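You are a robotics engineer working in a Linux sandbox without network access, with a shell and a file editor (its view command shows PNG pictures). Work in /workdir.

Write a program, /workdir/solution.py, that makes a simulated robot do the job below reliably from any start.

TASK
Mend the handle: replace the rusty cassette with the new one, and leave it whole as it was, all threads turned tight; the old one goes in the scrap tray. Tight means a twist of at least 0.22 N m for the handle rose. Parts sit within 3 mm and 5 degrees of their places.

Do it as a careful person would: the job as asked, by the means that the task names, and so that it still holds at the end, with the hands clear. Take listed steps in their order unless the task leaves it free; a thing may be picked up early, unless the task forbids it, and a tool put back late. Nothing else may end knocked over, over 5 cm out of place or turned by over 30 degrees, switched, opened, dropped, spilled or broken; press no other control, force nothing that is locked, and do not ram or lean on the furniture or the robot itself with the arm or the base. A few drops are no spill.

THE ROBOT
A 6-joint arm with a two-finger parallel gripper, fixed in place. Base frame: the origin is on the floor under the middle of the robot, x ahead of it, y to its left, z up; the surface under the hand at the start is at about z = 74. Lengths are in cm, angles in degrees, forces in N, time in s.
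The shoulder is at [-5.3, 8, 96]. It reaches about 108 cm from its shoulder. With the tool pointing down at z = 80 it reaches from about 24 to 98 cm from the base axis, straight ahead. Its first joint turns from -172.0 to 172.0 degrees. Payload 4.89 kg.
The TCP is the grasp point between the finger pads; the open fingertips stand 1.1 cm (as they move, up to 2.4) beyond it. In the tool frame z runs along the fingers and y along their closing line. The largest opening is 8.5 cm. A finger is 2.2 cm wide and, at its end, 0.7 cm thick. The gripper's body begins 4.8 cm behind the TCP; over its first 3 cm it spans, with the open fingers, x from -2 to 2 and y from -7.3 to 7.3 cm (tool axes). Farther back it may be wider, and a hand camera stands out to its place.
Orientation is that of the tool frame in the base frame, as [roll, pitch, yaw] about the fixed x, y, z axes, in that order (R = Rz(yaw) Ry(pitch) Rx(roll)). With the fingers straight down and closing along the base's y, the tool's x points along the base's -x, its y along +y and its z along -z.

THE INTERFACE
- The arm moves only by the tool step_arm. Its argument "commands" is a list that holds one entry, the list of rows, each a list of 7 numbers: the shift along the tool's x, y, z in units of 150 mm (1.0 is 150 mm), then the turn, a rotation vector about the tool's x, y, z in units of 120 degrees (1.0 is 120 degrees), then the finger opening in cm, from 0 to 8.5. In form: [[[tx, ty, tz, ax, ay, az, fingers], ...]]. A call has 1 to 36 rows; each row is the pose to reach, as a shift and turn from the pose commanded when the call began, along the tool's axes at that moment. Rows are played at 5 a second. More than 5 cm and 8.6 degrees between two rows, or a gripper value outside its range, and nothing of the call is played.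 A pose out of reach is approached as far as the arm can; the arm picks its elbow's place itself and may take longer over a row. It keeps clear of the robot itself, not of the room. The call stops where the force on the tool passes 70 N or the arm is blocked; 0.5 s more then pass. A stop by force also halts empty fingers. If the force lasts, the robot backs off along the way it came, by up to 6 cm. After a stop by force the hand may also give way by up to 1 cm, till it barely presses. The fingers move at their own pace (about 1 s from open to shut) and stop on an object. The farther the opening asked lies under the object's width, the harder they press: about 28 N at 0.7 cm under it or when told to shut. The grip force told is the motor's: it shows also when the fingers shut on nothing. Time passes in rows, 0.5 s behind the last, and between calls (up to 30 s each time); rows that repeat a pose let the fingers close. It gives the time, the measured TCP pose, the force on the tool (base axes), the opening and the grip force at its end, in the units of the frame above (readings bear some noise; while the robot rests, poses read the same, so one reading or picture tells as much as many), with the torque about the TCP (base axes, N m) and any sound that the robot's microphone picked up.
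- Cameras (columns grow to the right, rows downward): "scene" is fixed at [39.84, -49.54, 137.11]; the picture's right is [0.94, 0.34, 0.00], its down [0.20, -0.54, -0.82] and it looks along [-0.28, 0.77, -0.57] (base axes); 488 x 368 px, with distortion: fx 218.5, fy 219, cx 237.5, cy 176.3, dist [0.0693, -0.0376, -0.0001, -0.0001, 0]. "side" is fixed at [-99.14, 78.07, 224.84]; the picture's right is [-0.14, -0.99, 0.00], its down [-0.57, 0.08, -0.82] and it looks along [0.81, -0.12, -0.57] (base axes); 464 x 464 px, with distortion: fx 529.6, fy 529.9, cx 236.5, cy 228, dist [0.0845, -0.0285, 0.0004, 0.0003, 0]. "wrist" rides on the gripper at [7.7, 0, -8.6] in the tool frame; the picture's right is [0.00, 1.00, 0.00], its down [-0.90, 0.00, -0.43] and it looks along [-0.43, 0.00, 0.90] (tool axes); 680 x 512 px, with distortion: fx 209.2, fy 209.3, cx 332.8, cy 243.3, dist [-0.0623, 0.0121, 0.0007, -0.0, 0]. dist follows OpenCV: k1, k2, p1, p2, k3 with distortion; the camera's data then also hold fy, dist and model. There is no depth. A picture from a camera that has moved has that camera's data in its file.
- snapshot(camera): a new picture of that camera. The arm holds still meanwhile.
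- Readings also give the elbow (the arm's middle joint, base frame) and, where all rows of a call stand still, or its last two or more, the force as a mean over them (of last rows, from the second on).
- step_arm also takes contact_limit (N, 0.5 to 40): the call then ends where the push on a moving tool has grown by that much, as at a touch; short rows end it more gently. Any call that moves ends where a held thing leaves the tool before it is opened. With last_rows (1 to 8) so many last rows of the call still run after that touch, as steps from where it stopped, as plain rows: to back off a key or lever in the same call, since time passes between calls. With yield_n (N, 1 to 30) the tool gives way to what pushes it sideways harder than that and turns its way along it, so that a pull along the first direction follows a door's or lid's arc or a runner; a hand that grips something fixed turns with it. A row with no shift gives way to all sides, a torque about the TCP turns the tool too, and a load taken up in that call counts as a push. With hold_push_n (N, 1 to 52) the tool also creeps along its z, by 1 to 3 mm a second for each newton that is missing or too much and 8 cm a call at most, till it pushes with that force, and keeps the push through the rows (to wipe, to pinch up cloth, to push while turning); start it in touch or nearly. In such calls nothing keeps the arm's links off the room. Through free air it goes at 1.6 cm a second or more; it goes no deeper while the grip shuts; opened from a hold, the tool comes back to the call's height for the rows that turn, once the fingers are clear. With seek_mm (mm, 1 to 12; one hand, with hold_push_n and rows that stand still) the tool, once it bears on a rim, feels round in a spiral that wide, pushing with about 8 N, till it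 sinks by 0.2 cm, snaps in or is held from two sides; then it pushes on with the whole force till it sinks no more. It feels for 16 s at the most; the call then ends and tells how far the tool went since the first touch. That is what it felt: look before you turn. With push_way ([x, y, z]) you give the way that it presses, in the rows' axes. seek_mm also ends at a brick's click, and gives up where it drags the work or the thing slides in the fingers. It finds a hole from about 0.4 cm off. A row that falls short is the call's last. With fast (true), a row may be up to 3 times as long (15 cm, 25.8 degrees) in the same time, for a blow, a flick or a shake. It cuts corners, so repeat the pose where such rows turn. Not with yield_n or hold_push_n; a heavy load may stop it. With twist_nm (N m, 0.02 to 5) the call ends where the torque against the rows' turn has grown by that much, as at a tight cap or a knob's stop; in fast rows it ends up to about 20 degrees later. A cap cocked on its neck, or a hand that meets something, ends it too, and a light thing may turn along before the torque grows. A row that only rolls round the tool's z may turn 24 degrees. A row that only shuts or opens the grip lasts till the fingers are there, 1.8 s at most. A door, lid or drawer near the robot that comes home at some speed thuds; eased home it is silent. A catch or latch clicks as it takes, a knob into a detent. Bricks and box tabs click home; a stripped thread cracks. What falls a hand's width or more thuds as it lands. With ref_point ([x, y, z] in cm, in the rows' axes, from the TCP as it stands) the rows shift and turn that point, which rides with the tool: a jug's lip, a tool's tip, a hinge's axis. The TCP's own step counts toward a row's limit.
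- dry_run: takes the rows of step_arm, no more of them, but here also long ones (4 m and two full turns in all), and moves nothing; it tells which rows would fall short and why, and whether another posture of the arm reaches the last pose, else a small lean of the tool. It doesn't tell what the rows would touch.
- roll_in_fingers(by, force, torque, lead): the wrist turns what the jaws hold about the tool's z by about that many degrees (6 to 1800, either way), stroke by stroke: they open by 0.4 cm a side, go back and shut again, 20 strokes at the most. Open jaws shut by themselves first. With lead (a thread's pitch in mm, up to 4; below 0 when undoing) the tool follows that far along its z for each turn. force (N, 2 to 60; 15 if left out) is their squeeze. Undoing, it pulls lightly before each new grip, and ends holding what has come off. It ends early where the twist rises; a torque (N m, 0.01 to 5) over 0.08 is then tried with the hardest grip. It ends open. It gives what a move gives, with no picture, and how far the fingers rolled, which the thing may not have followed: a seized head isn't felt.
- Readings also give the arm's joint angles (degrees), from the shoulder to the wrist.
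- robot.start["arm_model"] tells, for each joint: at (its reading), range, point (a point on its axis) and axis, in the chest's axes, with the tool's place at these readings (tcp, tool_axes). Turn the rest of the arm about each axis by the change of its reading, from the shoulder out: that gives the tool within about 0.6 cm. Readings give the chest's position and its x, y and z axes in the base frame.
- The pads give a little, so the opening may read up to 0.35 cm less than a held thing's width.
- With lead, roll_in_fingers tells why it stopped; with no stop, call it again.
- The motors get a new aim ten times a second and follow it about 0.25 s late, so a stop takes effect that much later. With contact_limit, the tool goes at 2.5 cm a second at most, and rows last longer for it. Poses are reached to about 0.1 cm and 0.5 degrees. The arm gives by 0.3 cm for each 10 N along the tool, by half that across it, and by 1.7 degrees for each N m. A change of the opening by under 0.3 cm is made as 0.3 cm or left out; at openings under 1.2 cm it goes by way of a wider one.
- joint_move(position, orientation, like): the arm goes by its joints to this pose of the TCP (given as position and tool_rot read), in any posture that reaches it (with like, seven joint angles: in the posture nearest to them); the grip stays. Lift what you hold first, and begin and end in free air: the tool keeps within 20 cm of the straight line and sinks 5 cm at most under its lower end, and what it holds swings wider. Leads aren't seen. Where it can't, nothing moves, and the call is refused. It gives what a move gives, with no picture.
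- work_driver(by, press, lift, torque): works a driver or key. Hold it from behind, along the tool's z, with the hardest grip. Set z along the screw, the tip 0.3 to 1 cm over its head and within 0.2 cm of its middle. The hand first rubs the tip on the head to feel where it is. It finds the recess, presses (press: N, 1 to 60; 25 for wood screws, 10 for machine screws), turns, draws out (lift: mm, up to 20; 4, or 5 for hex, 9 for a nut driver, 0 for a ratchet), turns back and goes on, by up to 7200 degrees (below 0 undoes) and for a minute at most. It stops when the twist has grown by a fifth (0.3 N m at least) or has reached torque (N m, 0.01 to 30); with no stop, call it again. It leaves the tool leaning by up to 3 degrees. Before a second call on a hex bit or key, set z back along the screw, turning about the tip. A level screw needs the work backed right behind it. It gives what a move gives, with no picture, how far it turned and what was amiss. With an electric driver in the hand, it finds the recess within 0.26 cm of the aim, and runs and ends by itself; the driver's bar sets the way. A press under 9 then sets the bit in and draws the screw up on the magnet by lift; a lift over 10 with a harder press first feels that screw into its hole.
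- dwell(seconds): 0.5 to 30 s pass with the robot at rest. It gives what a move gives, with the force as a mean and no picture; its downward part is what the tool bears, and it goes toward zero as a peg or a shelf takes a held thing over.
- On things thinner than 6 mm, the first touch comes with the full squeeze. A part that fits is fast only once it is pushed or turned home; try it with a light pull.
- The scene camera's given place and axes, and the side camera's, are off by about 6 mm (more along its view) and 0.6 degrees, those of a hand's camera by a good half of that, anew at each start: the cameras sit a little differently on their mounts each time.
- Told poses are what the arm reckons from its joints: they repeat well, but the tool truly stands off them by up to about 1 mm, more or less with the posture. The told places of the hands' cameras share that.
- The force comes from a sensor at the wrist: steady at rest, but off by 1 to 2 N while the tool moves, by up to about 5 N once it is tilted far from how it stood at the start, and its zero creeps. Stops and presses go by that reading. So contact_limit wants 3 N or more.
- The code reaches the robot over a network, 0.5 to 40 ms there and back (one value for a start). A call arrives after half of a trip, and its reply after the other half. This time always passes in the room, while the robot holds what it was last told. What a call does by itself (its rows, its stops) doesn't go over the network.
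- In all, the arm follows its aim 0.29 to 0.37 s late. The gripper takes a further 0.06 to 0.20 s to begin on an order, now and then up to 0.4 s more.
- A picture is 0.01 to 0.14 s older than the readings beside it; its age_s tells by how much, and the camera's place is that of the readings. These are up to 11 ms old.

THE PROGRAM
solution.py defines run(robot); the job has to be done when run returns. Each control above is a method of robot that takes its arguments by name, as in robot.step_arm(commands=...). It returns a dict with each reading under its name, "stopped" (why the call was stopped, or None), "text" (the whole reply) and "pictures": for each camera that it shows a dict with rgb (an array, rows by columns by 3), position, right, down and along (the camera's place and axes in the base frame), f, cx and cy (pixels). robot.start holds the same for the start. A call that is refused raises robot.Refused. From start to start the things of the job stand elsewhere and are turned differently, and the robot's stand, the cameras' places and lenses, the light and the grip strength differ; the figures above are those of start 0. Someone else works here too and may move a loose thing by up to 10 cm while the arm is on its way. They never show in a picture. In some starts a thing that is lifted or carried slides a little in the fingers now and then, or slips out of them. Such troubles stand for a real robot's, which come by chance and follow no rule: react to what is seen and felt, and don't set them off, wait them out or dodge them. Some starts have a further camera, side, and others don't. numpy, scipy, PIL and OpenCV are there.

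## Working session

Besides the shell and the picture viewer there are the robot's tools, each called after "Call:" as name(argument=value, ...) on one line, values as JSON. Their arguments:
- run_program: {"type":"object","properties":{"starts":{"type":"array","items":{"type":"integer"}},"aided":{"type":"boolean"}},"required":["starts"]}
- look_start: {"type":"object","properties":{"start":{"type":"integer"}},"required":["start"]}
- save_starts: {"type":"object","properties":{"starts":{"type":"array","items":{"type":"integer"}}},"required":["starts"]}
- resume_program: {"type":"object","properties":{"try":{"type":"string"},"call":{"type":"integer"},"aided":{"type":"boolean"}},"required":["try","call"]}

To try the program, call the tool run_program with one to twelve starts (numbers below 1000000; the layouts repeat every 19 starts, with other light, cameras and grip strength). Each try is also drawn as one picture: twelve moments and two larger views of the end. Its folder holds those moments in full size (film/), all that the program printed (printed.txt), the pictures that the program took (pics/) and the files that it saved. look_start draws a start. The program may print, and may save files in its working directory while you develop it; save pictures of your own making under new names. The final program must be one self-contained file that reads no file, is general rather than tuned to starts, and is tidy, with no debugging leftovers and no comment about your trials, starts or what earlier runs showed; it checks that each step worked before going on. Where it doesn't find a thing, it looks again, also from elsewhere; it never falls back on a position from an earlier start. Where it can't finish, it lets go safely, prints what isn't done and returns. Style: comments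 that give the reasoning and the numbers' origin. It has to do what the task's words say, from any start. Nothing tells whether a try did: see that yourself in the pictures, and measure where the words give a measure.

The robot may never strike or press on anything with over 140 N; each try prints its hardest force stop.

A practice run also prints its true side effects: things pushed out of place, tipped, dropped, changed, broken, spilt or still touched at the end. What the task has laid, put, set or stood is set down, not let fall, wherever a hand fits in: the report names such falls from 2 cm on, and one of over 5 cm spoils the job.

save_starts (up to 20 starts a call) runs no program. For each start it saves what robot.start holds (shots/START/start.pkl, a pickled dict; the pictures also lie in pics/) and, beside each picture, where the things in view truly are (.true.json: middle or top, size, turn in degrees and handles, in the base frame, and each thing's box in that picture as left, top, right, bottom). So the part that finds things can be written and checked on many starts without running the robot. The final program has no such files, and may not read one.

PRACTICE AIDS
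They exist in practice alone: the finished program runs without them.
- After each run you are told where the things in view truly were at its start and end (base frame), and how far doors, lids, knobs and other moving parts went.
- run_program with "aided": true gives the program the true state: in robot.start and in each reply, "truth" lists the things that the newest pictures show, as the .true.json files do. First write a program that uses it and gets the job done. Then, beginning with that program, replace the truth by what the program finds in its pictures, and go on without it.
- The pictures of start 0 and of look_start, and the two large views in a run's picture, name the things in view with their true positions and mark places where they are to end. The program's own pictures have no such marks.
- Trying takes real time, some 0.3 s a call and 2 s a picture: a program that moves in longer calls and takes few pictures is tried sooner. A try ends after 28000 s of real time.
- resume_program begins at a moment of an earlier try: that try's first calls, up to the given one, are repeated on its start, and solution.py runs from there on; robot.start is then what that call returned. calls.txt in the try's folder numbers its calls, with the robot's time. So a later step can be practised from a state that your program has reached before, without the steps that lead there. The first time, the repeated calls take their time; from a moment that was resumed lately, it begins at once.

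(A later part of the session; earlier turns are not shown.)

```bash
cd /workdir && sed -n 420,960p solution.py
```

```text
        values = view.sample(view.project(at), maps)
        sums[2:] += (shown * due * values[..., 2]).sum(1), (shown * values[..., 3]).sum(1)
    # The added counts keep a pose that is hardly in sight from scoring.
    return sums[0] / (sums[1] + 0.15 * len(points)) + 0.3 * (sums[2] / (sums[3] + 0.1 * len(spots)) - 1) + 0.1


def climb(score, centres, axes, stages, shifts, turns):
    """Improve many poses side by side by random steps, dropping the worst from stage to stage.

    A stage is (blur in pixels, step in cm, poses kept, rounds). `shifts` scales the step along the
    base's axes, and `turns` gives degrees per cm of step about the part's own.
    """
    brood = 30
    for sigma, step, kept, rounds in stages:
        best = np.argsort(-score(centres, axes, sigma))[:kept]
        centres, axes = centres[best], axes[best]
        for _ in range(rounds):
            size = step * RANDOM.random((len(centres) * brood, 1))
            size[::brood] = 0
            moved = np.repeat(centres, brood, 0) + size * shifts * RANDOM.normal(size=(len(size), 3))
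            turned = np.repeat(axes, brood, 0) @ turn(size * turns * RANDOM.normal(size=(len(size), 3)))
            scores = score(moved, turned, sigma).reshape(-1, brood)
            best = scores.argmax(1) + brood * np.arange(len(centres))
            centres, axes = moved[best], turned[best]
    best = scores.max(1).argmax()
    return centres[best], axes[best], scores.max()


def tool_axes(heading, pitch=0.0, roll=0.0):
    """Heading runs from the camera to the fingers; a positive pitch raises the camera."""
    return rot("z", heading) @ DOWN @ rot("y", pitch) @ rot("x", roll)


def tilt(axes):
    return np.degrees(np.arccos(np.clip(axes[..., 2, 2], -1, 1)))


def hand_points(opening):
    """Points that fill the gripper and its camera (tool axes), closely enough to catch the spindle."""
    # The camera and its collar, as felt by leaning the hand onto the table.
    camera = np.array([[x, y, z] for z, far in ((-8.1, 8.8), (-11, 10)) for y in (-3, 3) for x in (-5.3, far)])
    shares = np.stack(np.meshgrid(*(np.linspace(0, 1, n) for n in (4, 3, 4))), -1).reshape(-1, 1, 3)
    corners = np.array([[k >> 2, k >> 1 & 1, k & 1] for k in range(8)])
    weights = np.where(corners, shares, 1 - shares).prod(-1)
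    return np.concatenate([weights @ block for block in gripper_blocks(opening) + [camera]])


def placed(points, centres, axes):
    """Points of a body at one pose or at many."""
    return centres[..., None, :] + points @ np.swapaxes(axes, -1, -2)


class Part:
    """A loose thing and where it is believed to be."""

    def __init__(self, name, shape, width=0.0, grip=(0, 0, 0), spare=0.0, seat=0.0, top=0.0, park=(0, 0)):
        self.name, self.shape = name, shape
        self.width, self.grip, self.spare = width, vec(*grip), spare    # grip: the TCP in the part's axes
        self.seat, self.top, self.park = seat, top, park
        self.play = 2.3 if shape is LEVER else 1.3      # how much wider than the part the fingers come down
        self.centre = self.axes = None
        self.state = "lost"     # or "mounted" (known to sit on the spindle), "loose", "held"
        self.missed = []        # tool axes of the grasps that have failed since the last good one

    def lies(self, centre, axes):
        self.centre, self.axes, self.state = centre, axes, "loose"


class Bench:
    """The work place as a map of heights, for settling guessed poses and keeping the hand clear."""

    HALF, STEP, COARSE = 54, 0.15, 0.6

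    def __init__(self, door, robot_base):
        self.origin, self.yaw = door[:3], door[3]
        self.table = self.origin[2] - DOOR_THICKNESS
        self.axes = rot("z", self.yaw)
        self.axes[:, 1] *= np.sign((self.origin - robot_base) @ self.axes[:, 1])
        self.front = bearing(self.axes[:, 1])       # the heading with the camera on the robot's side
        self.parts, self.tray = [], Part("scrap tray", TRAY)
        self.cells = level_grid(self.origin, self.HALF, self.COARSE, self.table)
        self.seen, self.bare = (np.zeros(self.cells.shape[:2], bool) for _ in range(2))

    def at(self, x, y, z):
        """From the spindle's foot: x along the lever, y away from the robot, z up."""
        return self.origin + self.axes @ vec(x, y, z)

    def box(self, x0, x1, y0, y1, top):
        return np.array([self.at(x, y, top) for x in (x0, x1) for y in (y0, y1)])

    def note(self, view):
        """Learn from a view where the table is bare, and blank the clutter and the door's edges in it."""
        view.bench, seen, rgb = self, view.sees(self.cells), view.colours(self.cells)
        self.seen |= seen
        self.bare |= seen & is_green(rgb)
        # What covers the table over a width of 9 cm, and is neither door nor red tray, is no part either.
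        known = is_green(rgb) | (rgb[..., 0] > 1.9 * rgb[..., 1])
        covered = np.uint8(~(seen & known) & view.not_under_door(self.cells))
        wide = cv2.morphologyEx(covered, cv2.MORPH_OPEN, round_kernel(15))
        kept = cv2.dilate(np.uint8(seen), round_kernel(5)) > cv2.dilate(wide * seen, round_kernel(5))
        outlines = [np.int32(view.project(self.cells[line[:, 0, 1], line[:, 0, 0]]))
                    for line in cv2.findContours(np.uint8(kept), cv2.RETR_LIST, cv2.CHAIN_APPROX_NONE)[0]]
        view.clear *= cv2.fillPoly(np.zeros_like(view.clear), outlines, 1)
        corners = self.box(-6, 14, -6, 6, 0)[[0, 1, 3, 2]]
        for start, end in zip(corners, np.roll(corners, 1, 0)):
            facing = (view.position - start)[:2] @ ((start + end) / 2 - self.at(4, 0, 0))[:2] > 0
            for sink in (0, DOOR_THICKNESS)[:1 + facing]:
                line = view.project(np.linspace(start, end, 20) - sink * UP)
                cv2.polylines(view.clear, [np.int32(np.round(line))], False, 0, 3)

    def pixels(self, points, step):
        return (points[..., :2] - self.origin[:2] + self.HALF) / step

    def lookup(self, chart, points):
        last = len(chart) - 1
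        cell = np.clip(self.pixels(points, 2 * self.HALF / last) + 0.5, 0, last).astype(np.int32)
        return chart[cell[..., 1], cell[..., 0]]

    def strangers(self):
        """Heights of whatever else covers the table, and of what lies beyond its edge."""
        covered = (self.seen & ~self.bare).astype(np.uint8)
        known = [self.box(-10, 18, -10, 10, 0)]
        if self.tray.centre is not None:
            known.append(placed(TRAY_RIM * 1.6, self.tray.centre, self.tray.axes))
        for corners in known:
            cv2.fillConvexPoly(covered, cv2.convexHull(np.int32(self.pixels(corners, self.COARSE))), 0)
        covered = cv2.morphologyEx(covered, cv2.MORPH_OPEN, round_kernel(9))
        # Their height is unknown; the tallest is the leaflet, which leans back and stands 27 cm.
        return np.minimum(2 * self.COARSE * cv2.distanceTransform(covered, cv2.DIST_L2, 3), 27)

    def ground(self, without=None, margin=0.0, supports=False):
        """A function that gives the height of what stands at or within `margin` of given points.

        With `supports`, only what a part may lie on counts: neither the spindle nor strangers.
        """
        solids = [self.box(-6, 14, -6, 6, 0), self.box(-7.2, -6, -0.8, 0.8, -1.3), self.origin + circle(2.2, 0.4, 24)]
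        for x in (-3, 11):      # the brackets
            solids += [self.box(x - 1, x + 1, -8.2, 8.2, -4.2), self.box(x - 1, x + 1, -6.2, 6.2, -2)]
        if not supports:
            solids.append(self.box(-0.4, 0.4, -0.4, 0.4, 4.5))
        if self.tray.centre is not None and without is not self.tray:
            outer, inner, floor = (placed(TRAY_RIM * scale, self.tray.centre, self.tray.axes)
                                   for scale in ((1, 1, 1), (0.94, 0.92, 1), (1, 1, 0.13)))
            solids += [floor] + [np.array([outer[k - 1], outer[k], inner[k - 1], inner[k]]) for k in range(4)]
        for part in self.parts:
            if part is not without and part.state in ("mounted", "loose"):
                rings = [placed(ring, part.centre, part.axes) for ring in part.shape.rings]
                solids += [np.concatenate(pair) for pair in zip(rings, rings[1:])]
        size = int(2 * self.HALF / self.STEP) + 1
        heights = cv2.resize(self.strangers(), (size, size)) * (not supports) + np.float32(self.table)
        for solid in sorted(solids, key=lambda points: points[:, 2].max()):
            outline = cv2.convexHull(np.round(self.pixels(solid, self.STEP)).astype(np.int32))
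            cv2.fillConvexPoly(heights, outline, float(solid[:, 2].max()))
        reach = 2 * int(round(margin / self.STEP)) + 1
        heights = cv2.dilate(heights, round_kernel(reach))
        return lambda points: self.lookup(heights, points)


def gap(points, ground):
    """The least height of a set of points over the ground."""
    return (points[..., 2] - ground(points)).min(-1)


class Arm:
    """Moves in base coordinates. Rows count from the commanded pose, so that pose is kept track of."""

    def __init__(self, robot):
        self.robot, self.reading = robot, robot.start
        self.base = vec(*robot.start["chest position"]) + robot.start["arm_model"]["point"][0]
        self.opening, self.held_width, self.heard = 8.5, None, ""
        self.resync()

    @property
    def measured(self):
        return vec(*self.reading["position"]), rot("xyz", self.reading["tool_rot"])

    def resync(self):
        self.tcp, self.axes = self.measured

    def outward(self, tcp):
        """The heading in the middle of the last joint's range; the wrist stands 13.3 cm off the arm's plane."""
        way = tcp - self.base
        return bearing(way) - np.degrees(np.arcsin(13.3 / np.maximum(np.hypot(way[..., 0], way[..., 1]), 14)))

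    def wrist(self, tcp, axes):
        """The places of the last two wrist joints (link lengths from the arm's model)."""
        outer = tcp - 24.2 * axes[..., 2]
        angle = np.radians(self.outward(outer))
        left = np.stack([-np.sin(angle), np.cos(angle), 0 * angle], -1)
        return outer, outer - 10 * unit(np.cross(axes[..., 2], left)) - 13.3 * left

    def housings(self, tcp, axes):
        """Points on the undersides of those two joints."""
        outer, inner = self.wrist(tcp, axes)
        return np.concatenate([outer[..., None, :] + circle(5, -5, 8), inner[..., None, :] + circle(5, -7, 8)], -2)

    def reaches(self, tcp, axes):
        """Upper arm and forearm span 81.7 cm; a little is kept back from the stretched posture."""
        return np.linalg.norm(self.wrist(tcp, axes)[1] - self.base, axis=-1) < 81.2

    def angles(self, tcp, axes):
        """Heading, pitch and roll, with the heading unwrapped so that no move crosses the wrist's stop."""
        heading, pitch, roll = Rotation.from_matrix(axes @ DOWN).as_euler("ZYX", degrees=True).T
        middle = self.outward(tcp - 24.2 * axes[..., 2])
        return np.stack([middle + wrap(heading - middle), pitch, -roll], -1)

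    def path(self, tcp, axes, step, swing=8.0):
        start, end = self.angles(self.tcp, self.axes), self.angles(tcp, axes)
        count = int(np.ceil(max(np.linalg.norm(tcp - self.tcp) / step, np.abs(end - start).sum() / swing, 0.5)))
        shares = np.arange(1, count + 1) / count
        return [(self.tcp + share * (tcp - self.tcp), tool_axes(*(start + share * (end - start)))) for share in shares]

    def play(self, poses, **limits):
        """One call through the poses; True if it was stopped."""
        rows = [[*self.axes.T @ (tcp - self.tcp) / 15,
                 *Rotation.from_matrix(self.axes.T @ axes).as_rotvec(degrees=True) / 120, self.opening]
                for tcp, axes in poses]
        self.reading = self.robot.step_arm(commands=[np.array(rows).tolist()], **limits)
        why, text = self.reading["stopped"] or "", self.reading["text"]
        self.heard += " ".join(line for line in text.splitlines() if line.startswith("heard"))
        if "row's line" in why:
            # After a touch the command stays on the line that was being followed.
            way = unit(poses[-1][0] - self.tcp)
            self.tcp = self.tcp + way * ((self.measured[0] - self.tcp) @ way)
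        elif why or "out of reach" in text:
            self.resync()
        else:
            self.tcp, self.axes = poses[-1]
        if self.held_width and ("left the tool" in why or self.reading["gripper_width"] < self.held_width - 0.45):
            self.held_width = None
            raise Dropped
        return bool(why)

    def follow(self, poses, rest=0, **limits):
        """Go through the poses, one a row, then stand for `rest` rows; True if stopped."""
        last = self.tcp
        for k, (place, turned) in enumerate(poses):
            for _ in range(200):    # what is out of reach is drawn in toward the robot
                if self.reaches(place, turned):
                    break
                place = place - 0.2 * unit((place - self.base) * (1, 1, 0))
            last = last + unit(place - last) * min(np.linalg.norm(place - last), 4.8)       # a row's limit is 5 cm
            poses[k] = last, turned
        poses += poses[-1:] * rest
        # A rotation vector must stay under half a turn within one call.
        turning = np.abs(self.angles(*poses[-1]) - self.angles(self.tcp, self.axes)).sum()
        size = 36 if turning < 170 else min(int(160 * (len(poses) - rest) / turning), 36)
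        for k in range(0, len(poses), size):
            if self.play(poses[k:k + size], **limits):
                return True
            if not np.array_equal(self.tcp, poses[k:k + size][-1][0]):      # it fell short, so the rest is no use
                break
        return False

    def move(self, tcp=None, axes=None, step=3.0, swing=8.0, **options):
        """Go straight, `step` cm and `swing` degrees a row; True if stopped."""
        tcp, axes = self.tcp if tcp is None else tcp, self.axes if axes is None else axes
        return self.follow(self.path(tcp, axes, step, swing), **options)

    def to_height(self, z, **options):
        return self.move(vec(*self.tcp[:2], z), **options)

    def settle(self):
        """In free air the measured pose tells what is commanded; this keeps rounding from adding up."""
        tcp, axes = self.measured
        self.tcp = self.tcp + 0.3 * (tcp - self.tcp)
        self.axes = self.axes @ turn(0.3 * Rotation.from_matrix(self.axes.T @ axes).as_rotvec(degrees=True))

    def grip(self, width):
        """Close with the full squeeze; True if something of that width is held."""
        self.opening = max(width - 1.3, 0)
        self.move(rest=2)
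        self.held_width = width if abs(self.reading["gripper_width"] - width) < 0.35 else None
        return self.held_width is not None

    def open(self, opening):
        self.opening, self.held_width = opening, None
        self.move(rest=1)


class Surveyor:
    """Finds the door and the parts with the hand camera, and moves the hand about above them."""
< truncated lines 283-287 >
...start["pictures"]["wrist"])
        self.load = np.zeros((0, 3))        # hull of the held part, in the tool's axes

    def look(self):
        picture = self.robot.snapshot(camera="wrist")["pictures"]["wrist"]
        view = View(picture, (*self.arm.measured, self.arm.reading["gripper_width"]), self.mount, self.gains)
        if self.bench:
            self.bench.note(view)
        return view

    def look_from(self, tcp, axes):
        if not self.bench:
            self.arm.move(tcp, axes, rest=1)
            return self.look()
        # Empty fingers are spread, so as to hide less.
        self.travel(tcp, axes, rest=1, opening=None if self.arm.held_width else 8.5)
        return self.look()

    def travel(self, tcp, axes, rest=0, opening=None):
        """Go to this pose or as low over it as is safe.

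        The empty hand crosses at one height. A load is carried slowly and follows the ground, so
        that it neither falls far nor strikes hard if it slips.
        """
        arm = self.arm
        opening = opening or arm.opening
        ground = self.bench.ground(margin=1.0)
        body = np.concatenate([hand_points(arm.opening), hand_points(opening), self.load])
        spare, slope, step, limits = (1.2, 0.8, 0.5, {"contact_limit": 15}) if arm.held_width else (1.8, 0, 3.0, {})
        for extra in (0.0, 1.5, 3.0):       # where something is met, try again higher
            places, turned = map(np.array, zip((arm.tcp, arm.axes), *arm.path(tcp, axes, 0.5, 4.0)))
            points = np.concatenate([placed(body, places, turned), arm.housings(places, turned)], 1)
            need = places[:, 2] + spare + extra - gap(points, ground)
            need[-1] = max(need[-1], tcp[2]) if arm.held_width else need[-1]
            steps = np.arange(len(need))
            heights = (need - slope * np.abs(steps - steps[:, None])).max(1)
            if heights[0] > arm.tcp[2] + 0.05 and arm.to_height(heights[0], step=step, **limits):
                continue
            arm.opening = opening
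            if arm.held_width:
                places[:, 2] = np.maximum(heights, arm.tcp[2] - slope * steps)
                stopped = arm.follow(list(zip(places, turned))[1:], rest, **limits)
            else:
                stopped = arm.move(vec(*tcp[:2], max(tcp[2], heights[-1])), axes, step=step, rest=rest)
            if not stopped:
                return arm.settle()
            arm.resync()
        raise Dropped("the hand's way is blocked")

    def touch(self, point, heading, force=4.0):
        """Lower the fingertips, 2.6 cm apart, onto what lies near this point; the height they find."""
        arm = self.arm
        tcp = point + fingertip(2.6) * UP
        self.travel(tcp, tool_axes(heading), opening=2.6)
        arm.open(2.6)
        arm.to_height(min(tcp[2] + 1.3, arm.tcp[2]), step=0.5, contact_limit=force)
        arm.to_height(tcp[2] - 1.0, step=0.15, contact_limit=force)
        height = arm.measured[0][2] - fingertip(2.6)
        arm.to_height(arm.tcp[2] + 1.5)
        arm.settle()
        return height

    # ---- the door

    def spot_door(self):
        """The middle of the door's top to a centimetre or so, as (x, y, z, yaw), and a view of it.

        The hand looks about from one post after another on an arc round the robot. From afar, the
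        leaflet or things on the floor may pass for the door, so each guess is checked from near by.
        """
        arm = self.arm
        hub = vec(*arm.base[:2], max(arm.tcp[2], TABLE_HEIGHT + 31))    # over the leaflet, which stands 27 cm tall
        radius = 65     # closer in, the leaning arm would meet the robot's body

        def glance(heading, pan, pitch):
            swing = wrap(bearing(arm.tcp - hub) - heading)
            for way in heading + np.linspace(swing, 0, 2 + int(abs(swing) / 31))[1:]:
                # Gently, as it is not known yet what stands about.
                arm.move(hub + radius * rot("z", way)[:, 0], tool_axes(way + pan, pitch), rest=1, contact_limit=12)
            return self.look()

        for heading in bearing(arm.tcp - hub) + vec(0, -30, 30, 60, -60):
            views = [glance(heading, pan, -30) for pan in (-70, 0, 70)]
            for guess in door_candidates(views, arm.tcp, 80, 1.0, 0.15)[:5]:
                found = [guess]
                for least in (0.3, 0.65):       # first to aim, then to be sure: the door gives 0.7 to 0.9
                    way, distance = bearing(found[0][:3] - hub), np.linalg.norm(found[0][:2] - hub[:2])
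                    if not 45 < distance < 105 or abs(wrap(way - heading)) > 80:        # out of easy reach
                        break
                    view = glance(way, 0, -20)
                    found = door_candidates([view], found[0], 40, 0.5, least)
                    if not found:
                        break
                else:
                    return found[0], view
        raise Failed("the door was not found")

    def survey(self):
        """Measure the door and the camera's true mount together, from views that differ in heading and pitch."""
        door, view = self.spot_door()
        door = fit_door([view], door, False)[0]
        rough, views = Bench(door, self.arm.base), [view]
        for x, y, z, swing, pitch in ((0, -9, 13, 0, -25), (3, -3, 12, -80, 0), (0, -2, 13, 0, 0),
                                      (-3, -3, 12, 80, 0), (-5, -3, 11.5, 75, 20)):
            side = np.sign(np.linalg.det(rough.axes))
            views.append(self.look_from(rough.at(side * x, y, z), tool_axes(rough.front + swing, pitch)))
        door = fit_door(views, fit_door(views, door, False)[0], True, 1.0)[0]
        top = door[:3] + (level_grid((0, 0), 5, 0.5, 0).reshape(-1, 3) * (1.8, 1, 1)) @ rot("z", door[3]).T
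        self.white = np.median(np.concatenate([view.colours(top)[view.sees(top)] for view in views]), 0)

        # The spindle stands 4 cm off the middle, and the lever points to the far end.
        ends = rot("z", door[3] + vec(0, 180)[:, None])
        feet = door[:3] - 4 * ends[:, :, 0]
        end = np.argmax(agreement(ROSE, views, self.white, feet + 0.9 * UP, ends, 1.5)
                        + agreement(LEVER, views, self.white, feet + ends @ vec(5, 0, 5.85), ends, 1.5))
        door[3] += 180 * end
        self.bench = Bench(vec(*feet[end], door[3]), self.arm.base)

        # Pictures tell height poorly, so it is felt; that also settles the camera's place along its view.
        self.arm.move(self.bench.at(9, -4.4, 12), tool_axes(self.bench.front))
        door[2] = self.touch(self.bench.at(9, -4.4, 0), self.bench.front)
        self.arm.to_height(door[2] + 10)
        door, self.mount, share = fit_door(views, door, True)
        if share < 0.7:
            raise Failed("the door's edges are not where they should be")
        self.bench = Bench(vec(*door[:3] - 4 * rot("z", door[3])[:, 0], door[3]), self.arm.base)
        for view in views:
            view.remount(self.mount)
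            self.bench.note(view)
        return views

    # ---- the parts

    def on_spindle(self, part, centres, axes):
        hole = centres + axes @ (ELBOW - 2.5 * UP if part.shape is LEVER else 0 * UP)
        return (np.linalg.norm((hole - self.bench.origin)[..., :2], axis=-1) < 0.7) & (tilt(axes) % 150 < 30)

    def scorer(self, part, views):
        """Agreement with the pictures, less a little for sinking into things, hovering, or lying on strangers."""
        ground, strange = self.bench.ground(part, supports=True), self.bench.strangers() * (part.shape is not TRAY) > 0

        def score(centres, axes, sigma):
            hull = placed(part.shape.hull[::2], centres, axes)
            over = gap(hull, ground)
            hover = np.where(self.on_spindle(part, centres, axes), 0, np.clip(over - 0.2, 0, 2))
            return (agreement(part.shape, views, self.white, centres, axes, sigma, 2 if sigma > 2 else 1)
                    - 0.2 * np.clip(-over - 0.15, 0, 2) - 0.1 * hover
                    - 0.3 * self.bench.lookup(strange, hull[:, ::8]).mean(-1))

        return score

    def likely_cells(self, part, views, centre, radius, wrong):
        """Places on the table or the door where some view shows the part's colour."""
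        cells = level_grid(centre, radius, 0.5, 0).reshape(-1, 3)
        cells[:, 2] = self.bench.ground(part, supports=True)(cells) + 0.8
        likely = np.max([view.sample(view.project(cells), evidence(view, part.shape.colour, self.white, 4))[:, 2]
                         + view.sees(cells) - 1 for view in views], 0) > -0.7
        likely &= (self.bench.lookup(self.bench.strangers(), cells) == 0) | (part.shape is TRAY)
        for place in wrong:
            likely &= np.linalg.norm((cells - place)[:, :2], axis=-1) > 5
        return cells[likely] if likely.any() else centre[None]

    def guesses(self, part, cells, count):
        """Random poses that rest on the bench at these places."""
        ground = self.bench.ground(part, supports=True)
        centres = cells[RANDOM.integers(len(cells), size=count)] + RANDOM.uniform(-0.4, 0.4, (count, 3))
        kind, (roll, pitch, yaw) = RANDOM.random(count), RANDOM.uniform(-180, 180, (3, count))
        if part.shape is TRAY:
            roll, pitch = 0 * roll, 0 * pitch
        elif part.shape is LEVER:       # on its side, hanging by its neck, or propped up anyhow
            roll, pitch = np.where(kind < 0.4, 90 * np.sign(roll), roll * 0.7), np.where(kind % 0.2 < 0.1, 0, pitch / 4)
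        else:                           # on either face, on its rim, or propped up anyhow
            roll, pitch = np.select([kind < 0.2, kind < 0.3, kind < 0.4], [0, 180, 90], roll), 0 * pitch
        axes = rot("xyz", np.stack([roll, pitch, yaw], -1))
        centres[:, 2] -= gap(placed(part.shape.hull[::2], centres, axes), ground)
        if part.shape is not TRAY:      # or caught on the spindle
            few = slice(count // 20)
            lean = RANDOM.normal(size=(count // 20, 3)) * (7, 7, 0)
            axes[few] = turn(lean) @ rot("z", yaw[few, None]) @ rot("x", 180.0 * (kind[few, None] < 0.15))
            centres[few] = self.bench.origin + RANDOM.uniform(part.seat, part.seat + 4, (count // 20, 1)) * UP
            centres[few] -= axes[few] @ ELBOW * (part.shape is LEVER)
        return centres, axes

    def refine(self, part, views, centres, axes, stages, level=False):
        turns = {LEVER: (30, 8, 8), TRAY: (0, 0, 8)}.get(part.shape, (25, 25, 0))
        if level or part.shape is TRAY:
            return climb(self.scorer(part, views), centres, axes, stages, vec(1, 1, 0), turns * UP)
        return climb(self.scorer(part, views), centres, axes, stages, np.ones(3), vec(*turns))

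    def find(self, part, views, centre, radius, wrong=()):
        """The best pose within `radius` of `centre` and away from `wrong` places, as (centre, axes, score)."""
        score, kept = self.scorer(part, views), []
        cells = self.likely_cells(part, views, centre, radius, wrong)
        for _ in range(20 if part.shape is LEVER else 5):
            centres, axes = self.guesses(part, cells, 10000)
            best = np.argsort(-score(centres, axes, 4))[:300]
            kept.append((centres[best], axes[best]))
        centres, axes = map(np.concatenate, zip(*kept))
        # One pose for each place and lean, lest the best guess crowd out the rest.
        order = np.argsort(-score(centres, axes, 4))
        oblong = part.shape in (LEVER, TRAY)
        keys = np.hstack([centres / 0.8, axes[:, :, 2] / 0.4, axes[:, :, 0] / 0.2 * oblong])[order]
        order = order[np.unique(np.round(keys), axis=0, return_index=True)[1]]
        return self.refine(part, views, centres[order], axes[order],
                           [(4, 0.6, 200, 3), (2, 0.3, 80, 3), (1, 0.15, 16, 4), (0.6, 0.06, 3, 6)])

    def views_of(self, point, slanting=False):
        """Views from different sides, high enough to pass over a part in any position."""
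        swings, ahead, pitch = ((-95, -30, 30, 95), -5.0, -20) if slanting else ((-80, 0, 80), 1.5, 0)
        headings = self.bench.front + vec(*swings)
        if wrap(bearing(-self.arm.axes[:, 0]) - self.bench.front) > 0:
            headings = headings[::-1]
        tcp = vec(*point[:2], self.bench.origin[2] + 10.5 - 2 * slanting)
        return [self.look_from(tcp + rot("z", heading) @ vec(ahead, 0, 0), tool_axes(heading, pitch))
                for heading in headings]

    def wide_views(self, high):
        """Views that cover the bench round the door, the strip behind it included."""
        bench, stops = self.bench, ((-8, -10, 60), (0, 3, 90), (6, -16, 0), (22, -8, -60), (12, 3, -90))
        return [self.look_from(bench.at(x, y, high), tool_axes(bench.front + swing)) for x, y, swing in stops]

    def settled(self, part, views, centre, axes):
        """What lies nearly level on level ground does lie level, at its height; returns centre and axes."""
        if part.shape is RUSTY and axes[2, 2] < 0:      # scrap has no wrong side
            axes = axes @ rot("x", 180)
        ground = self.bench.ground(part, supports=True)
        even = np.ptp(ground(placed(1.1 * part.shape.hull, centre, axes))) < 0.1
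        if part.shape not in (LEVER, TRAY) and min(tilt(axes), 180 - tilt(axes)) < (20 if even else 8):
            axes = rot("x", 180.0 * (axes[2, 2] < 0))
            over = gap(placed(part.shape.hull, centre, axes), ground)
            if self.on_spindle(part, centre, axes):
                centre = vec(*self.bench.origin[:2], centre[2] - over * (over < 0.4))
                axes = rot("z", self.bench.yaw) @ axes
            elif abs(over) < 0.4:
                centre, axes, _ = self.refine(part, views, (centre - over * UP)[None], axes[None],
                                              [(0.6, 0.1, 1, 5)], level=True)
        return centre, axes

    def blots(self, part, views):
        """Places on the table where the views agree that something unknown lies, the largest first."""
        bench = self.bench
        cells = bench.cells + 0.8 * UP
        seen = np.array([view.sees(cells) & view.not_under_door(cells) for view in views])
        green = np.array([is_green(view.colours(cells)) for view in views])
        blot = (seen.sum(0) > 1) & ~(seen & green).any(0) & (bench.ground(part, 1.5)(cells) < bench.table + 0.1)
        blot &= np.linalg.norm((cells - self.arm.base)[..., :2], axis=-1) < 92
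        _, _, sizes, middles = cv2.connectedComponentsWithStats(np.uint8(blot))
        return [cells[tuple(np.int32(middles[k, ::-1]))] for k in np.argsort(-sizes[:, 4]) if k and sizes[k, 4] > 6]

    def sights(self, part):
        """Close sights (views, centre, axes, score): near where the part was last, then on the whole bench."""
        last, tried = part.centre, []
        for high in (0, 12, 18)[last is None:]:
            views = self.wide_views(high) if high else self.views_of(last)
            middle, radius = (self.bench.at(8, -3, 0), 38) if high else (last, 18)
```

```bash
cd /workdir && sed -n 960,1478p solution.py
```

```text
            middle, radius = (self.bench.at(8, -3, 0), 38) if high else (last, 18)
            centre, axes, score = self.find(part, views, middle, radius, tried)
            if not high and np.linalg.norm((centre - last)[:2]) < 5:
                yield views, centre, axes, score
            for place in [centre] + self.blots(part, views)[:3]:
                if all(np.linalg.norm((place - other)[:2]) > 3 for other in tried):
                    tried.append(place)
                    close = self.views_of(place, slanting=True)
                    yield close, *self.find(part, close, place, 4)

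    def search(self, part):
        """Find a part anew. A doubtful sight must beat three others, and a poor one all of them."""
        part.state, found = "lost", []
        for views, centre, axes, score in self.sights(part):
            found.append((score, *self.settled(part, views, centre, axes)))
            score, centre, axes = max(found, key=lambda sight: sight[0])
            if score > (SURE if len(found) < 4 else LIKELY):
                break
        if score < FAINT:
            raise Failed(f"the {part.name} was not found")
        part.lies(centre, axes)

    def confirm(self, part):
        """Check from above that a part still lies as believed, and correct its place."""
        if part.shape is LEVER:
            views = self.views_of(part.centre)
            axes = part.axes @ rot("x", np.linspace(-40, 40, 9)[:, None])
            centre, axes, score = self.refine(part, views, np.tile(part.centre, (9, 1)), axes,
                                              [(2, 0.3, 9, 3), (1, 0.15, 4, 4), (0.6, 0.06, 2, 6)])
        else:
            views = [self.look_from(part.centre + 6.5 * UP, tool_axes(self.bench.front))]
            centres = level_grid(part.centre, 1.5, 0.15, part.centre[2]).reshape(-1, 3)
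            centre, axes, score = self.refine(part, views, centres, np.tile(part.axes, (len(centres), 1, 1)),
                                              [(1.2, 0.2, 20, 2), (0.6, 0.06, 4, 4)], level=True)
        if score > LIKELY:
            part.lies(*self.settled(part, views, centre, axes))
        return score > LIKELY

    def locate(self, part):
        if part.state == "lost" or part.state == "loose" and not self.confirm(part):
            self.search(part)

    def square_yaw(self, part, view):
        """Turn the cassette's axes to its square hole, the centre being allowed a little play."""
        spins = part.axes @ rot("z", np.repeat(np.arange(0, 90, 5.0), 25)[:, None])
        centres = np.tile(level_grid(part.centre, 0.12, 0.06, part.centre[2]).reshape(-1, 3), (18, 1))
        centre, axes, _ = climb(lambda c, a, sigma: agreement(SQUARE_HOLE, [view], self.white, c, a, sigma),
                                centres, spins, [(0.6, 0.04, 6, 4)], vec(1, 1, 0), 80 * UP)
        # The hole's walls mirror the ground, so its edges differ in contrast, which skews that match.
        # The colour step is therefore centred at points along each side, each counting alike.
        sides, along = rot("z", vec(0, 90, 180, 270)[:, None]), np.linspace(-0.36, 0.36, 7)
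        side = np.array([[0.425 + x, y, 0.4] for y in along for x in np.linspace(-0.09, 0.09, 8)])
        points = placed(side, np.zeros((4, 3)), sides).reshape(4, 7, 8, 3)
        for _ in range(16):
            rgb = view.sample(view.project(centre + points @ axes.T), view.picture["rgb"].astype(np.float32))
            steps = np.linalg.norm(np.diff(rgb, axis=2), axis=-1) + 1e-6
            outward = steps @ np.linspace(-0.09, 0.09, 7) / steps.sum(-1)
            centre = centre + axes @ (outward.mean(1) @ sides[:, :, 0])
            axes = axes @ rot("z", -2 * np.degrees(outward.mean(0) @ along / (along @ along)))
        part.axes = axes


HOPELESS = 6.0      # the cost of a grasp from which a part cannot be turned upright


class Mender(Surveyor):
    """Takes the handle apart and builds it up again."""

    def __init__(self, robot):
        super().__init__(robot)
        # grip: where the TCP stands when the fingertips are 1 mm over the part's foot (the lever is
        # held at its elbow). spare: how much higher it may be held. seat and top: heights of its origin
        # and of its upper face when mounted. park: its place on the door meanwhile.
        self.lever = Part("lever", LEVER, 1.9, (-4.8, 0, -0.05), 0.8, seat=5.85, park=(11.5, -3.1))
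        self.rose = Part("rose", ROSE, 5.2, (0, 0, 1.45), 0.6, seat=0.9, top=1.7, park=(6.2, 0))
        self.bush = Part("bush", BUSH, 1.8, (0, 0, 2.18), 0.3, seat=1.8, top=1.45, park=(-3.6, -3.6))
        self.rusty = Part("rusty cassette", RUSTY, 3.8, (0, 0, 1.97), 0.3, seat=0.8, top=1.2)
        self.cassette = Part("new cassette", CASSETTE, 3.8, (0, 0, 1.97), 0.3, seat=0.8, top=1.2)
        self.held = None            # the held part, with its centre and axes in the tool's axes
        self.strokes_due = 4        # the rose's thread is 3.2 turns long, and a stroke is 240 degrees

    # ---- choosing poses

    def choose(self, part, tcps, axes, costs, width, back=0.0):
        """The cheapest of these tool poses that is in reach and leaves the hand clear, or None."""
        arm, bench = self.arm, self.bench
        headings = arm.angles(tcps, axes)[:, 0]
        costs = costs + np.abs(wrap(headings - bench.front)) / 360 + 0.05 * RANDOM.random(len(tcps))
        for missed in part.missed:      # a grasp within 25 degrees of one that failed
            costs += 1.5 * ((axes * missed).sum((1, 2)) > 2.81)
        fine = arm.reaches(tcps + UP, axes) & (np.abs(headings - arm.outward(arm.wrist(tcps, axes)[0])) < 160)
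        tight, roomy = bench.ground(part, 0.15), bench.ground(part, 0.7)
        spread = hand_points(width + part.play)
        points = np.concatenate([hand_points(width), spread, spread - back * UP])
        best = None
        for k in np.flatnonzero(fine)[np.argsort(costs[fine])]:
            if best is not None and costs[k] > costs[best]:
                break
            hand = np.concatenate([placed(points, tcps[k], axes[k]), arm.housings(tcps[k], axes[k])])
            if gap(hand, tight) > 0:
                costs[k] += 0.6 * (gap(hand, roomy) < 0)
                if best is None or costs[k] < costs[best]:
                    best = k
        return best

    def true_grasp(self, part):
        """The best grasp along the part's own axis, which leaves it ready for the spindle, or None.

        It is given as the arguments of `take`.
        """
        spins = (0, 180) if part is self.lever else range(0, 360, 10)
        spin, higher = (grid.ravel() for grid in np.meshgrid(spins, np.linspace(0, part.spare, 4)))
        lean = part.axes
        if part is self.lever and tilt(lean) < 25 and abs(lean[2, 0]) < 0.06:
            lean = rot("z", bearing(lean[:, 0]))        # the pads themselves bring a hanging neck plumb
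        axes = lean @ rot("z", spin[:, None]) @ DOWN
        tcps = part.centre + (part.grip + higher[:, None] * UP) @ lean.T
        costs = 1.5 * higher / part.spare + 2 * np.abs(axes[:, 2, 1]) + (part is self.lever) * spin / 90
        k = self.choose(part, tcps, axes, costs, part.width, 2.0) if tilt(lean) < 42 else None
        return None if k is None else (part, tcps[k], axes[k], part.width, lean)

    def makeshift_grasps(self, part):
        """Grasps across a part that lies badly: TCPs, axes, costs and the width between the pads."""
        if part is self.lever:      # anywhere on the bar
            grid = np.meshgrid(np.arange(-2.5, 5, 1.0), (0, 180), range(-40, 41, 20), range(-20, 21, 10))
            along, spin, pitch, roll = (values.ravel() for values in grid)
            bar = part.axes[:, 0]
            level = rot("yz", (-np.degrees(np.arcsin(bar[2])), bearing(bar)))
            axes = level @ rot("z", spin[:, None]) @ DOWN @ rot("yx", np.stack([pitch, roll], -1))
            tcps = part.centre + along[:, None] * bar - (fingertip(1.9) - 0.8) * axes[:, :, 2]
            fine = axes[:, 2, 2] < -0.7
            return tcps[fine], axes[fine], (np.abs(along) / 5 + np.abs(pitch) / 20 + np.abs(roll) / 20)[fine], 1.9
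        # The pads close on a point just under the rim's upper edge, `depth` from their end and `aside`
        # from their middle. The bush offers its sleeve or its flange, whichever is up.
        normal = part.axes[:, 2]
        width, level = part.width, (part.shape.hull[:, 2].max() - 0.15) * normal[2]
        if part is self.bush and normal[2] < 0.7:
            width, level = 3.7, -0.5
        headings = np.arange(0, 360, 10.0) if abs(normal[2]) > 0.98 else bearing(normal) + vec(0, 180)
        grid = np.meshgrid(headings, [*range(-50, 61, 10), 66], (-0.8, -0.4, 0, 0.4, 0.8), (0.3, 0.5, 0.8, 1.2))
        heading, pitch, aside, depth = (values.ravel() for values in grid)
        axes = rot("z", heading[:, None]) @ DOWN @ rot("y", pitch[:, None])
        tcps = (part.centre + level * normal - aside[:, None] * axes[:, :, 0]
                - (fingertip(width) - depth)[:, None] * axes[:, :, 2])
        # The pitch at which the hand would hold the part upright, and how far that is beyond its range.
        across, _, along = (normal @ axes).T
        upright = np.degrees(np.arctan2(across, -along))
        beyond = np.abs(upright - np.clip(upright, -50, 70))
        costs = np.where(beyond < 67, beyond / 30 + np.abs(pitch) / 200, HOPELESS + np.abs(pitch) / 10)
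        if width < 2:       # the pads' corners must stay off the bush's flange
            costs += 20 * (level + depth * along - aside * across - 1.1 * np.abs(across) < -0.35)
        return tcps, axes, costs + np.abs(aside) / 2 + (1.2 - depth), width

    # ---- taking and laying

    def take(self, part, tcp, axes, width, part_axes):
        arm = self.arm
        back = tcp - 2.0 * axes[:, 2]
        self.travel(back, axes, opening=width + part.play)
        arm.open(width + part.play)
        if part is self.cassette and tilt(part_axes) < 45 and not self.on_spindle(part, part.centre, part.axes):
            self.square_yaw(part, self.look())
            part_axes = part.axes
        part.missed.append(axes)
        if arm.move(back, step=0.5, contact_limit=5) or arm.move(tcp, step=0.4, contact_limit=5):
            if np.linalg.norm(arm.measured[0] - tcp) > 0.2:
                raise Dropped
        tcp = arm.measured[0]
        if not arm.grip(width):
            raise Dropped
        centre = axes.T @ (part.centre - tcp) * (1, 0, 1)       # the pads have centred it
        self.held, part.state, part.missed = (part, centre, axes.T @ part_axes), "held", []
        self.load = placed(part.shape.hull, *self.held[1:])

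    def let_go(self):
        """Open a little, so that the fingers push nothing aside, and draw back."""
        arm = self.arm
        width, height = arm.held_width or arm.reading["gripper_width"], arm.measured[0][2]
        self.held, self.load = None, np.zeros((0, 3))
        arm.open(min(max(width, arm.opening) + 1.3, 8.5))
        arm.to_height(height + 2.5, step=1.5)

    def abandon(self):
        """Lower what may still be held till it touches something, and let go."""
        with suppress(Dropped):
            if self.arm.held_width:
                self.arm.to_height(self.bench.table, step=0.4, contact_limit=5)
        self.let_go()

    def poses_for(self, centres, part_axes):
        """The tool poses that give the held part these poses."""
        _, centre, axes = self.held
        turned = part_axes @ axes.T
        return centres - turned @ centre, turned

    def lay(self, centres, part_axes, costs):
        """Set the held part down in the best of these poses."""
        arm, part = self.arm, self.held[0]
        tcps, axes = self.poses_for(centres, part_axes)
        k = self.choose(part, tcps, axes, costs, arm.held_width)
        if k is None:
            raise Failed(f"there is no room to put down the {part.name}")
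        self.travel(tcps[k], axes[k])
        # It may have slid down in the fingers or drooped, so the last stretch is felt.
        height = tcps[k, 2]
        arm.to_height(min(arm.tcp[2], height + 2.5), step=2)
        arm.to_height(min(arm.tcp[2], height + 0.8), step=0.4, contact_limit=8)
        arm.to_height(height - 0.5, step=0.2, contact_limit=4)
        part.lies(np.broadcast_to(centres, tcps.shape)[k], part_axes[k])
        self.let_go()

    def lay_level(self, point):
        """Set the held round part down upright, at any heading."""
        part = self.held[0]
        spins = rot("z", np.arange(0, 360, 10.0)[:, None])
        swing = wrap(self.arm.angles(*self.poses_for(point, spins))[:, 0] - bearing(-self.arm.axes[:, 0]))
        self.lay(point - part.shape.hull[:, 2].min() * UP, spins, np.abs(swing) / 720)

    def park_lever(self):
        """The bar lies across the door, and the neck hangs over its edge.

        A neck that sticks out sideways swings down when let go, which rolls the bar 1.5 cm its way.
        """
        bench = self.bench
        roll = np.arange(-180, 180, 5.0)
        part_axes = rot("xz", np.stack([roll, np.full_like(roll, bench.front)], -1))
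        centres = bench.at(*self.lever.park, 0.95) + 1.5 * part_axes[:, :, 2] * (1, 1, 0)
        self.lay(centres, part_axes, np.abs(roll) / 30)
        self.lever.centre, self.lever.axes = bench.at(*self.lever.park, 0.95), rot("z", bench.front)

    def free_spot(self):
        """The roomiest place on the bare table that leaves the arm reach to lean the hand."""
        bench = self.bench
        ground = bench.ground()
        free = bench.bare & (ground(bench.cells) < bench.table + 0.1)
        free = cv2.morphologyEx(free.astype(np.uint8), cv2.MORPH_CLOSE, np.ones((3, 3)))
        room = bench.COARSE * cv2.distanceTransform(np.pad(free, 1), cv2.DIST_L2, 3)[1:-1, 1:-1]
        reach = np.linalg.norm((bench.cells - self.arm.base)[..., :2], axis=-1)
        merit = (np.minimum(room, 11) - np.maximum(reach - 75, 0) - np.maximum(45 - reach, 0)
                 - 0.1 * np.linalg.norm(bench.cells - bench.at(4, 0, 0), axis=-1))
        return bench.cells[np.unravel_index(merit.argmax(), merit.shape)]

    def drag(self, part):
        """Press the fingertips on a part that no grasp fits, and slide it 3 cm along the freest way."""
        arm, ground = self.arm, self.bench.ground(part, 0.5)
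        hull, ways = placed(part.shape.hull, part.centre, part.axes), circle(3, 0, 24)
        swept = hull + np.linspace(0.3, 1.5, 5)[:, None, None, None] * ways[:, None]
        way = ways[np.abs(ground(swept) - hull[:, 2].min()).sum((0, 2)).argmin()]
        axes = rot("z", np.arange(0, 360, 10.0)[:, None]) @ DOWN
        tcp = vec(*part.centre[:2], hull[:, 2].max() + fingertip(0))
        k = self.choose(part, np.tile(tcp, (len(axes), 1)), axes, np.zeros(len(axes)), 0.0)
        if k is None:
            raise Failed(f"the {part.name} lies where the hand cannot take it")
        self.travel(tcp, axes[k], opening=1.3)
        arm.open(1.3)
        arm.to_height(tcp[2] - 1.0, step=0.2, contact_limit=5)
        arm.move(arm.tcp + way, step=0.3, hold_push_n=7)
        arm.resync()
        arm.to_height(arm.tcp[2] + 2.5, step=1.5)
        part.centre, part.state = part.centre + way, "lost"
        self.search(self.bench.tray)        # it may have been dragged along

    def set_right(self, part):
        """Pick up a part anyhow and lay it down better.

        A disc on its back is taken with the hand leaning one way and let go leaning the other way,
        past its tipping point. Where the hand has no room to lean, it is first moved into the open.
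        """
        tcps, axes, costs, width = self.makeshift_grasps(part)
        k = self.choose(part, tcps, axes, costs, width, 2.0)
        if k is None:
            return self.drag(part)
        self.take(part, tcps[k], axes[k], width, part.axes)
        if part is self.lever:
            return self.park_lever()
        heading, pitch = (values.ravel() for values in np.meshgrid(range(0, 360, 15), range(-55, 76, 5)))
        hands = rot("z", heading[:, None]) @ DOWN @ rot("y", pitch[:, None])
        # A fingertip may reach the table first; the part then has the last millimetres to fall.
        _, centre, held_axes = self.held
        part_low, hand_low = ((hands[:, 2] @ (points - centre).T).min(1) for points in (self.load, hand_points(width)))
        fall = np.maximum(part_low - hand_low + 0.1, 0)
        leans = tilt(hands @ held_axes) if costs[k] < HOPELESS else 180 - tilt(hands @ held_axes)
        self.lay(self.free_spot() + (fall - part_low)[:, None] * UP, hands @ held_axes, leans / 10 + fall)
        part.state = "lost"

    def fetch(self, part):
        """Get the part into the hand, upright and free of the spindle's catch or thread."""
        for _ in range(5):
            self.locate(part)
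            grasp = self.true_grasp(part)
            if grasp:
                break
            self.set_right(part)
        else:
            raise Failed(f"the {part.name} could not be set upright")
        self.take(*grasp)
        if self.on_spindle(part, part.centre, part.axes):
            if part is self.rose:
                self.unscrew()
            # Slowly at first: the lever's catch lets go at about 10 N.
            if self.arm.to_height(self.arm.tcp[2] + 1.0, step=0.25, contact_limit=30):
                raise Dropped

    # ---- the spindle

    def unscrew(self):
        """Turn the held rose anticlockwise, following its 1 mm pitch, till a light pull lifts it."""
        arm = self.arm
        tcp = vec(*self.bench.origin[:2], arm.tcp[2])
        middle = arm.outward(tcp)
        for _ in range(9):
            if self.strokes_due <= 0 and not arm.to_height(arm.tcp[2] + 0.6, step=0.15, contact_limit=7):
                return
            arm.open(6.3)
            arm.move(tcp, tool_axes(middle - 120), swing=8 if tilt(arm.axes @ DOWN) > 1 else 20)
            if not arm.grip(self.rose.width):
                raise Dropped
            tcp = tcp + 0.067 * UP
            arm.move(tcp, tool_axes(middle + 120), swing=20)
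            self.strokes_due -= 1
            self.held = self.rose, self.held[1] * UP, DOWN
        raise Failed("the rose does not come off")

    def thread(self, part):
        """Lower the held part over the spindle. The chamfer guides it in from 2 mm and 6 degrees off."""
        arm, bench = self.arm, self.bench
        spins = {self.lever: [0], self.cassette: range(0, 360, 90)}.get(part, range(0, 360, 10))
        part_axes = rot("z", bench.yaw + vec(*spins)[:, None])
        seat = bench.origin + part.seat * UP
        offset = ELBOW * (part is self.lever)
        tcps, axes = self.poses_for(seat - part_axes @ offset + 0.1 * UP, part_axes)
        k = self.choose(part, tcps, axes, np.zeros(len(tcps)), part.width)
        if k is None:
            raise Failed(f"there is no room to fit the {part.name}")
        self.travel(tcps[k], axes[k], rest=1)
        over = vec(*tcps[k, :2], arm.tcp[2])
        # If it stops on the tip, it has slid or turned in the fingers: try to either side.
        tries = [(0, 0), (-0.35, 0), (0.35, 0), (-0.7, 0), (0.7, 0)]
        if part is self.cassette:
            tries[1:] = [(0, 13), (0, -13), (0.3, 0), (-0.3, 0), (0, 26), (0, -26), (0, 39), (0, -39)]
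        for aside, spin in tries:
            if aside or spin:
                arm.to_height(over[2])
                swing = rot("z", spin)
                arm.move(seat + swing @ (over + aside * axes[k, :, 0] - seat), swing @ axes[k], rest=1)
            # The arm takes 7 N to give way by 1 mm, so a part may bind on the chamfer; a second
            # push then goes on from where the chamfer has led the hand.
            for force in (15, 22):
                arm.to_height(tcps[k, 2] - 0.3, step=0.2, contact_limit=force)
                if arm.measured[0][2] < tcps[k, 2] + 1.3:
                    part.centre, part.axes = seat - part_axes[k] @ offset, part_axes[k]
                    return True
                arm.move(arm.measured[0])
        return False

    def square_up(self):
        """A square hole has 5 to 7 degrees of play either way: feel both stops, and turn the part midway."""
        arm, pivot, stops = self.arm, self.bench.origin, []
        tcp, axes = arm.measured

        def twist(degrees, **options):      # 1 mm off its seat, so that it does not rub
            spin = rot("z", degrees)
            return arm.move(pivot + spin @ (tcp - pivot) + 0.1 * UP, spin @ axes, **options)

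        for way in (18, -18):
            twist(0, rest=1)
            if twist(way, swing=1.0, twist_nm=0.1):
                stops.append(bearing(arm.measured[1] @ axes[0]))
        # Stops that lie closer together than the play were felt on something else.
        twist(np.mean(stops) if len(stops) == 2 and stops[0] - stops[1] > 9 else 0, rest=1)
        arm.to_height(tcp[2] - 1.3, step=0.2, contact_limit=5)

    def push_home(self):
        """Press the lever down till its catch snaps, which takes 22 to 29 N; True if it was heard."""
        arm = self.arm
        arm.heard = ""
        for force in (33, 45):
            if "snap" not in arm.heard:
                more = float(np.clip(force - arm.reading["force"][2], 5, 40))
                arm.to_height(arm.tcp[2] - 1.6, step=0.12, contact_limit=more)
        return "snap" in arm.heard

    def sits_at(self, part, top):
        """Press the mounted part home with the fingertips, and tell if its face stands this high."""
        part.state = "mounted"
        height = self.touch(self.bench.at(0, 0, top), bearing(-self.arm.axes[:, 0]), 6.0) - self.bench.origin[2]
        return abs(height - top) < 0.14     # a touch repeats to 0.2 mm; the thinnest part adds 2 mm

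    def sleeve_is_there(self):
        """The bush's flange adds only 2 mm to the stack, so its sleeve is gauged between the fingers too."""
        self.arm.move(self.bench.at(0, 0, self.bush.seat + 0.1) + self.bush.grip, step=0.5, contact_limit=5)
        found = self.arm.grip(self.bush.width)
        self.let_go()
        return found

    def tighten(self):
        """Screw the rose down. Twice the twist asked for is well under what makes the pads slip."""
        arm, rose = self.arm, self.rose
        arm.open(6.3)
        tcp = self.bench.at(0, 0, rose.seat + 0.2) + rose.grip
        self.travel(tcp, tool_axes(arm.outward(tcp)))
        arm.move(tcp, step=0.5, contact_limit=5)
        for _ in range(4):      # a call ends after a minute, tight or not
            arm.reading = self.robot.roll_in_fingers(by=1620, force=20, lead=1.0, torque=0.45)
            arm.resync()
            tight = "torque asked for" in (arm.reading["stopped"] or "")
            if tight:
                break
        arm.opening = 6.3
        arm.to_height(arm.tcp[2] + 2.5, step=1.5)
        return tight

    # ---- the steps; each tells whether it worked

    def take_off(self, part):
        self.fetch(part)
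        if part is self.lever:
            self.park_lever()
        else:
            self.lay_level(self.bench.at(*part.park, 0))
        return self.confirm(part)

    def scrap(self, part):
        tray = self.bench.tray

        def in_tray():
            self.locate(part)
            self.locate(tray)
            return (np.abs((part.centre - tray.centre) @ tray.axes) < (5.5, 4, 2.5)).all()

        if part.state == "lost" and in_tray() and not self.true_grasp(part):
            return True     # it has slipped into a corner of the tray, out of the fingers' reach
        self.fetch(part)
        self.locate(tray)
        self.lay_level(tray.centre + 0.4 * UP)
        return in_tray()

    def put_on(self, part):
        self.fetch(part)
        if not self.thread(part):       # lay it down, to take it afresh
            if part is self.lever:
                self.park_lever()
            else:
                self.lay_level(self.free_spot())
            return False
        if part in (self.cassette, self.lever):
            self.square_up()
        if part is self.lever:
            home = self.push_home()
            self.let_go()
            part.state = "mounted"
            return home
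        self.let_go()
        if part is self.rose:           # loose, it rests on the thread's start, 3 mm high
            return self.sits_at(part, part.top + 0.3) and self.tighten() and self.sits_at(part, part.top)
        return self.sits_at(part, part.top) and (part is self.cassette or self.sleeve_is_there())

    def persist(self, step, part):
        for _ in range(7):
            try:
                if step(part):
                    return
            except Dropped:
                print(f"The {part.name} is not in the hand; looking for it.")
                if self.held:
                    part.centre = self.arm.measured[0] + self.arm.axes @ self.held[1]
                self.robot.dwell(seconds=1.0)
                self.arm.resync()
                self.abandon()
            part.state = "lost"
        raise Failed(f"the {part.name} could not be handled")

    def prepare(self):
        views = self.survey()
        bench = self.bench
        bench.parts = [self.lever, self.rose, self.bush, self.rusty, self.cassette]
        for part in bench.parts[:4]:
            part.axes, part.state = rot("z", bench.yaw), "mounted"
            part.centre = bench.at(5.0 * (part is self.lever), 0, part.seat)
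        for part in (bench.tray, self.cassette):
            centre, axes, score = self.find(part, views, bench.at(8, -3, 0), 38)
            if score > LIKELY:
                part.lies(*self.settled(part, views, centre, axes))
            else:
                self.search(part)

    def withdraw(self):
        """Put down what is still held, and lift the hand clear."""
        if self.held:
            part, centre, axes = self.held
            with suppress(Dropped):
                if not self.on_spindle(part, self.arm.tcp + self.arm.axes @ centre, self.arm.axes @ axes):
                    self.travel(self.free_spot() + 8 * UP, tool_axes(self.bench.front))
            self.abandon()
        if self.bench:
            self.travel(self.bench.at(4, -14, 18), tool_axes(self.bench.front), opening=8.5)


def run(robot):
    job = Mender(robot)
    steps = [("take off the lever", job.take_off, job.lever),
             ("unscrew the rose", job.take_off, job.rose),
             ("take off the bush", job.take_off, job.bush),
             ("put the rusty cassette in the scrap tray", job.scrap, job.rusty),
             ("fit the new cassette", job.put_on, job.cassette),
             ("put back the bush", job.put_on, job.bush),
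             ("screw the rose tight", job.put_on, job.rose),
             ("push the lever home", job.put_on, job.lever)]
    try:
        job.prepare()
        while steps:
            job.persist(*steps[0][1:])
            print("Done:", steps.pop(0)[0])
    except (Failed, Dropped, robot.Refused) as trouble:
        print(f"Stopped: {trouble}. Not done:", "; ".join(step[0] for step in steps))
    try:
        job.withdraw()
    except (Dropped, robot.Refused):
        print("The hand could not be drawn clear.")
```

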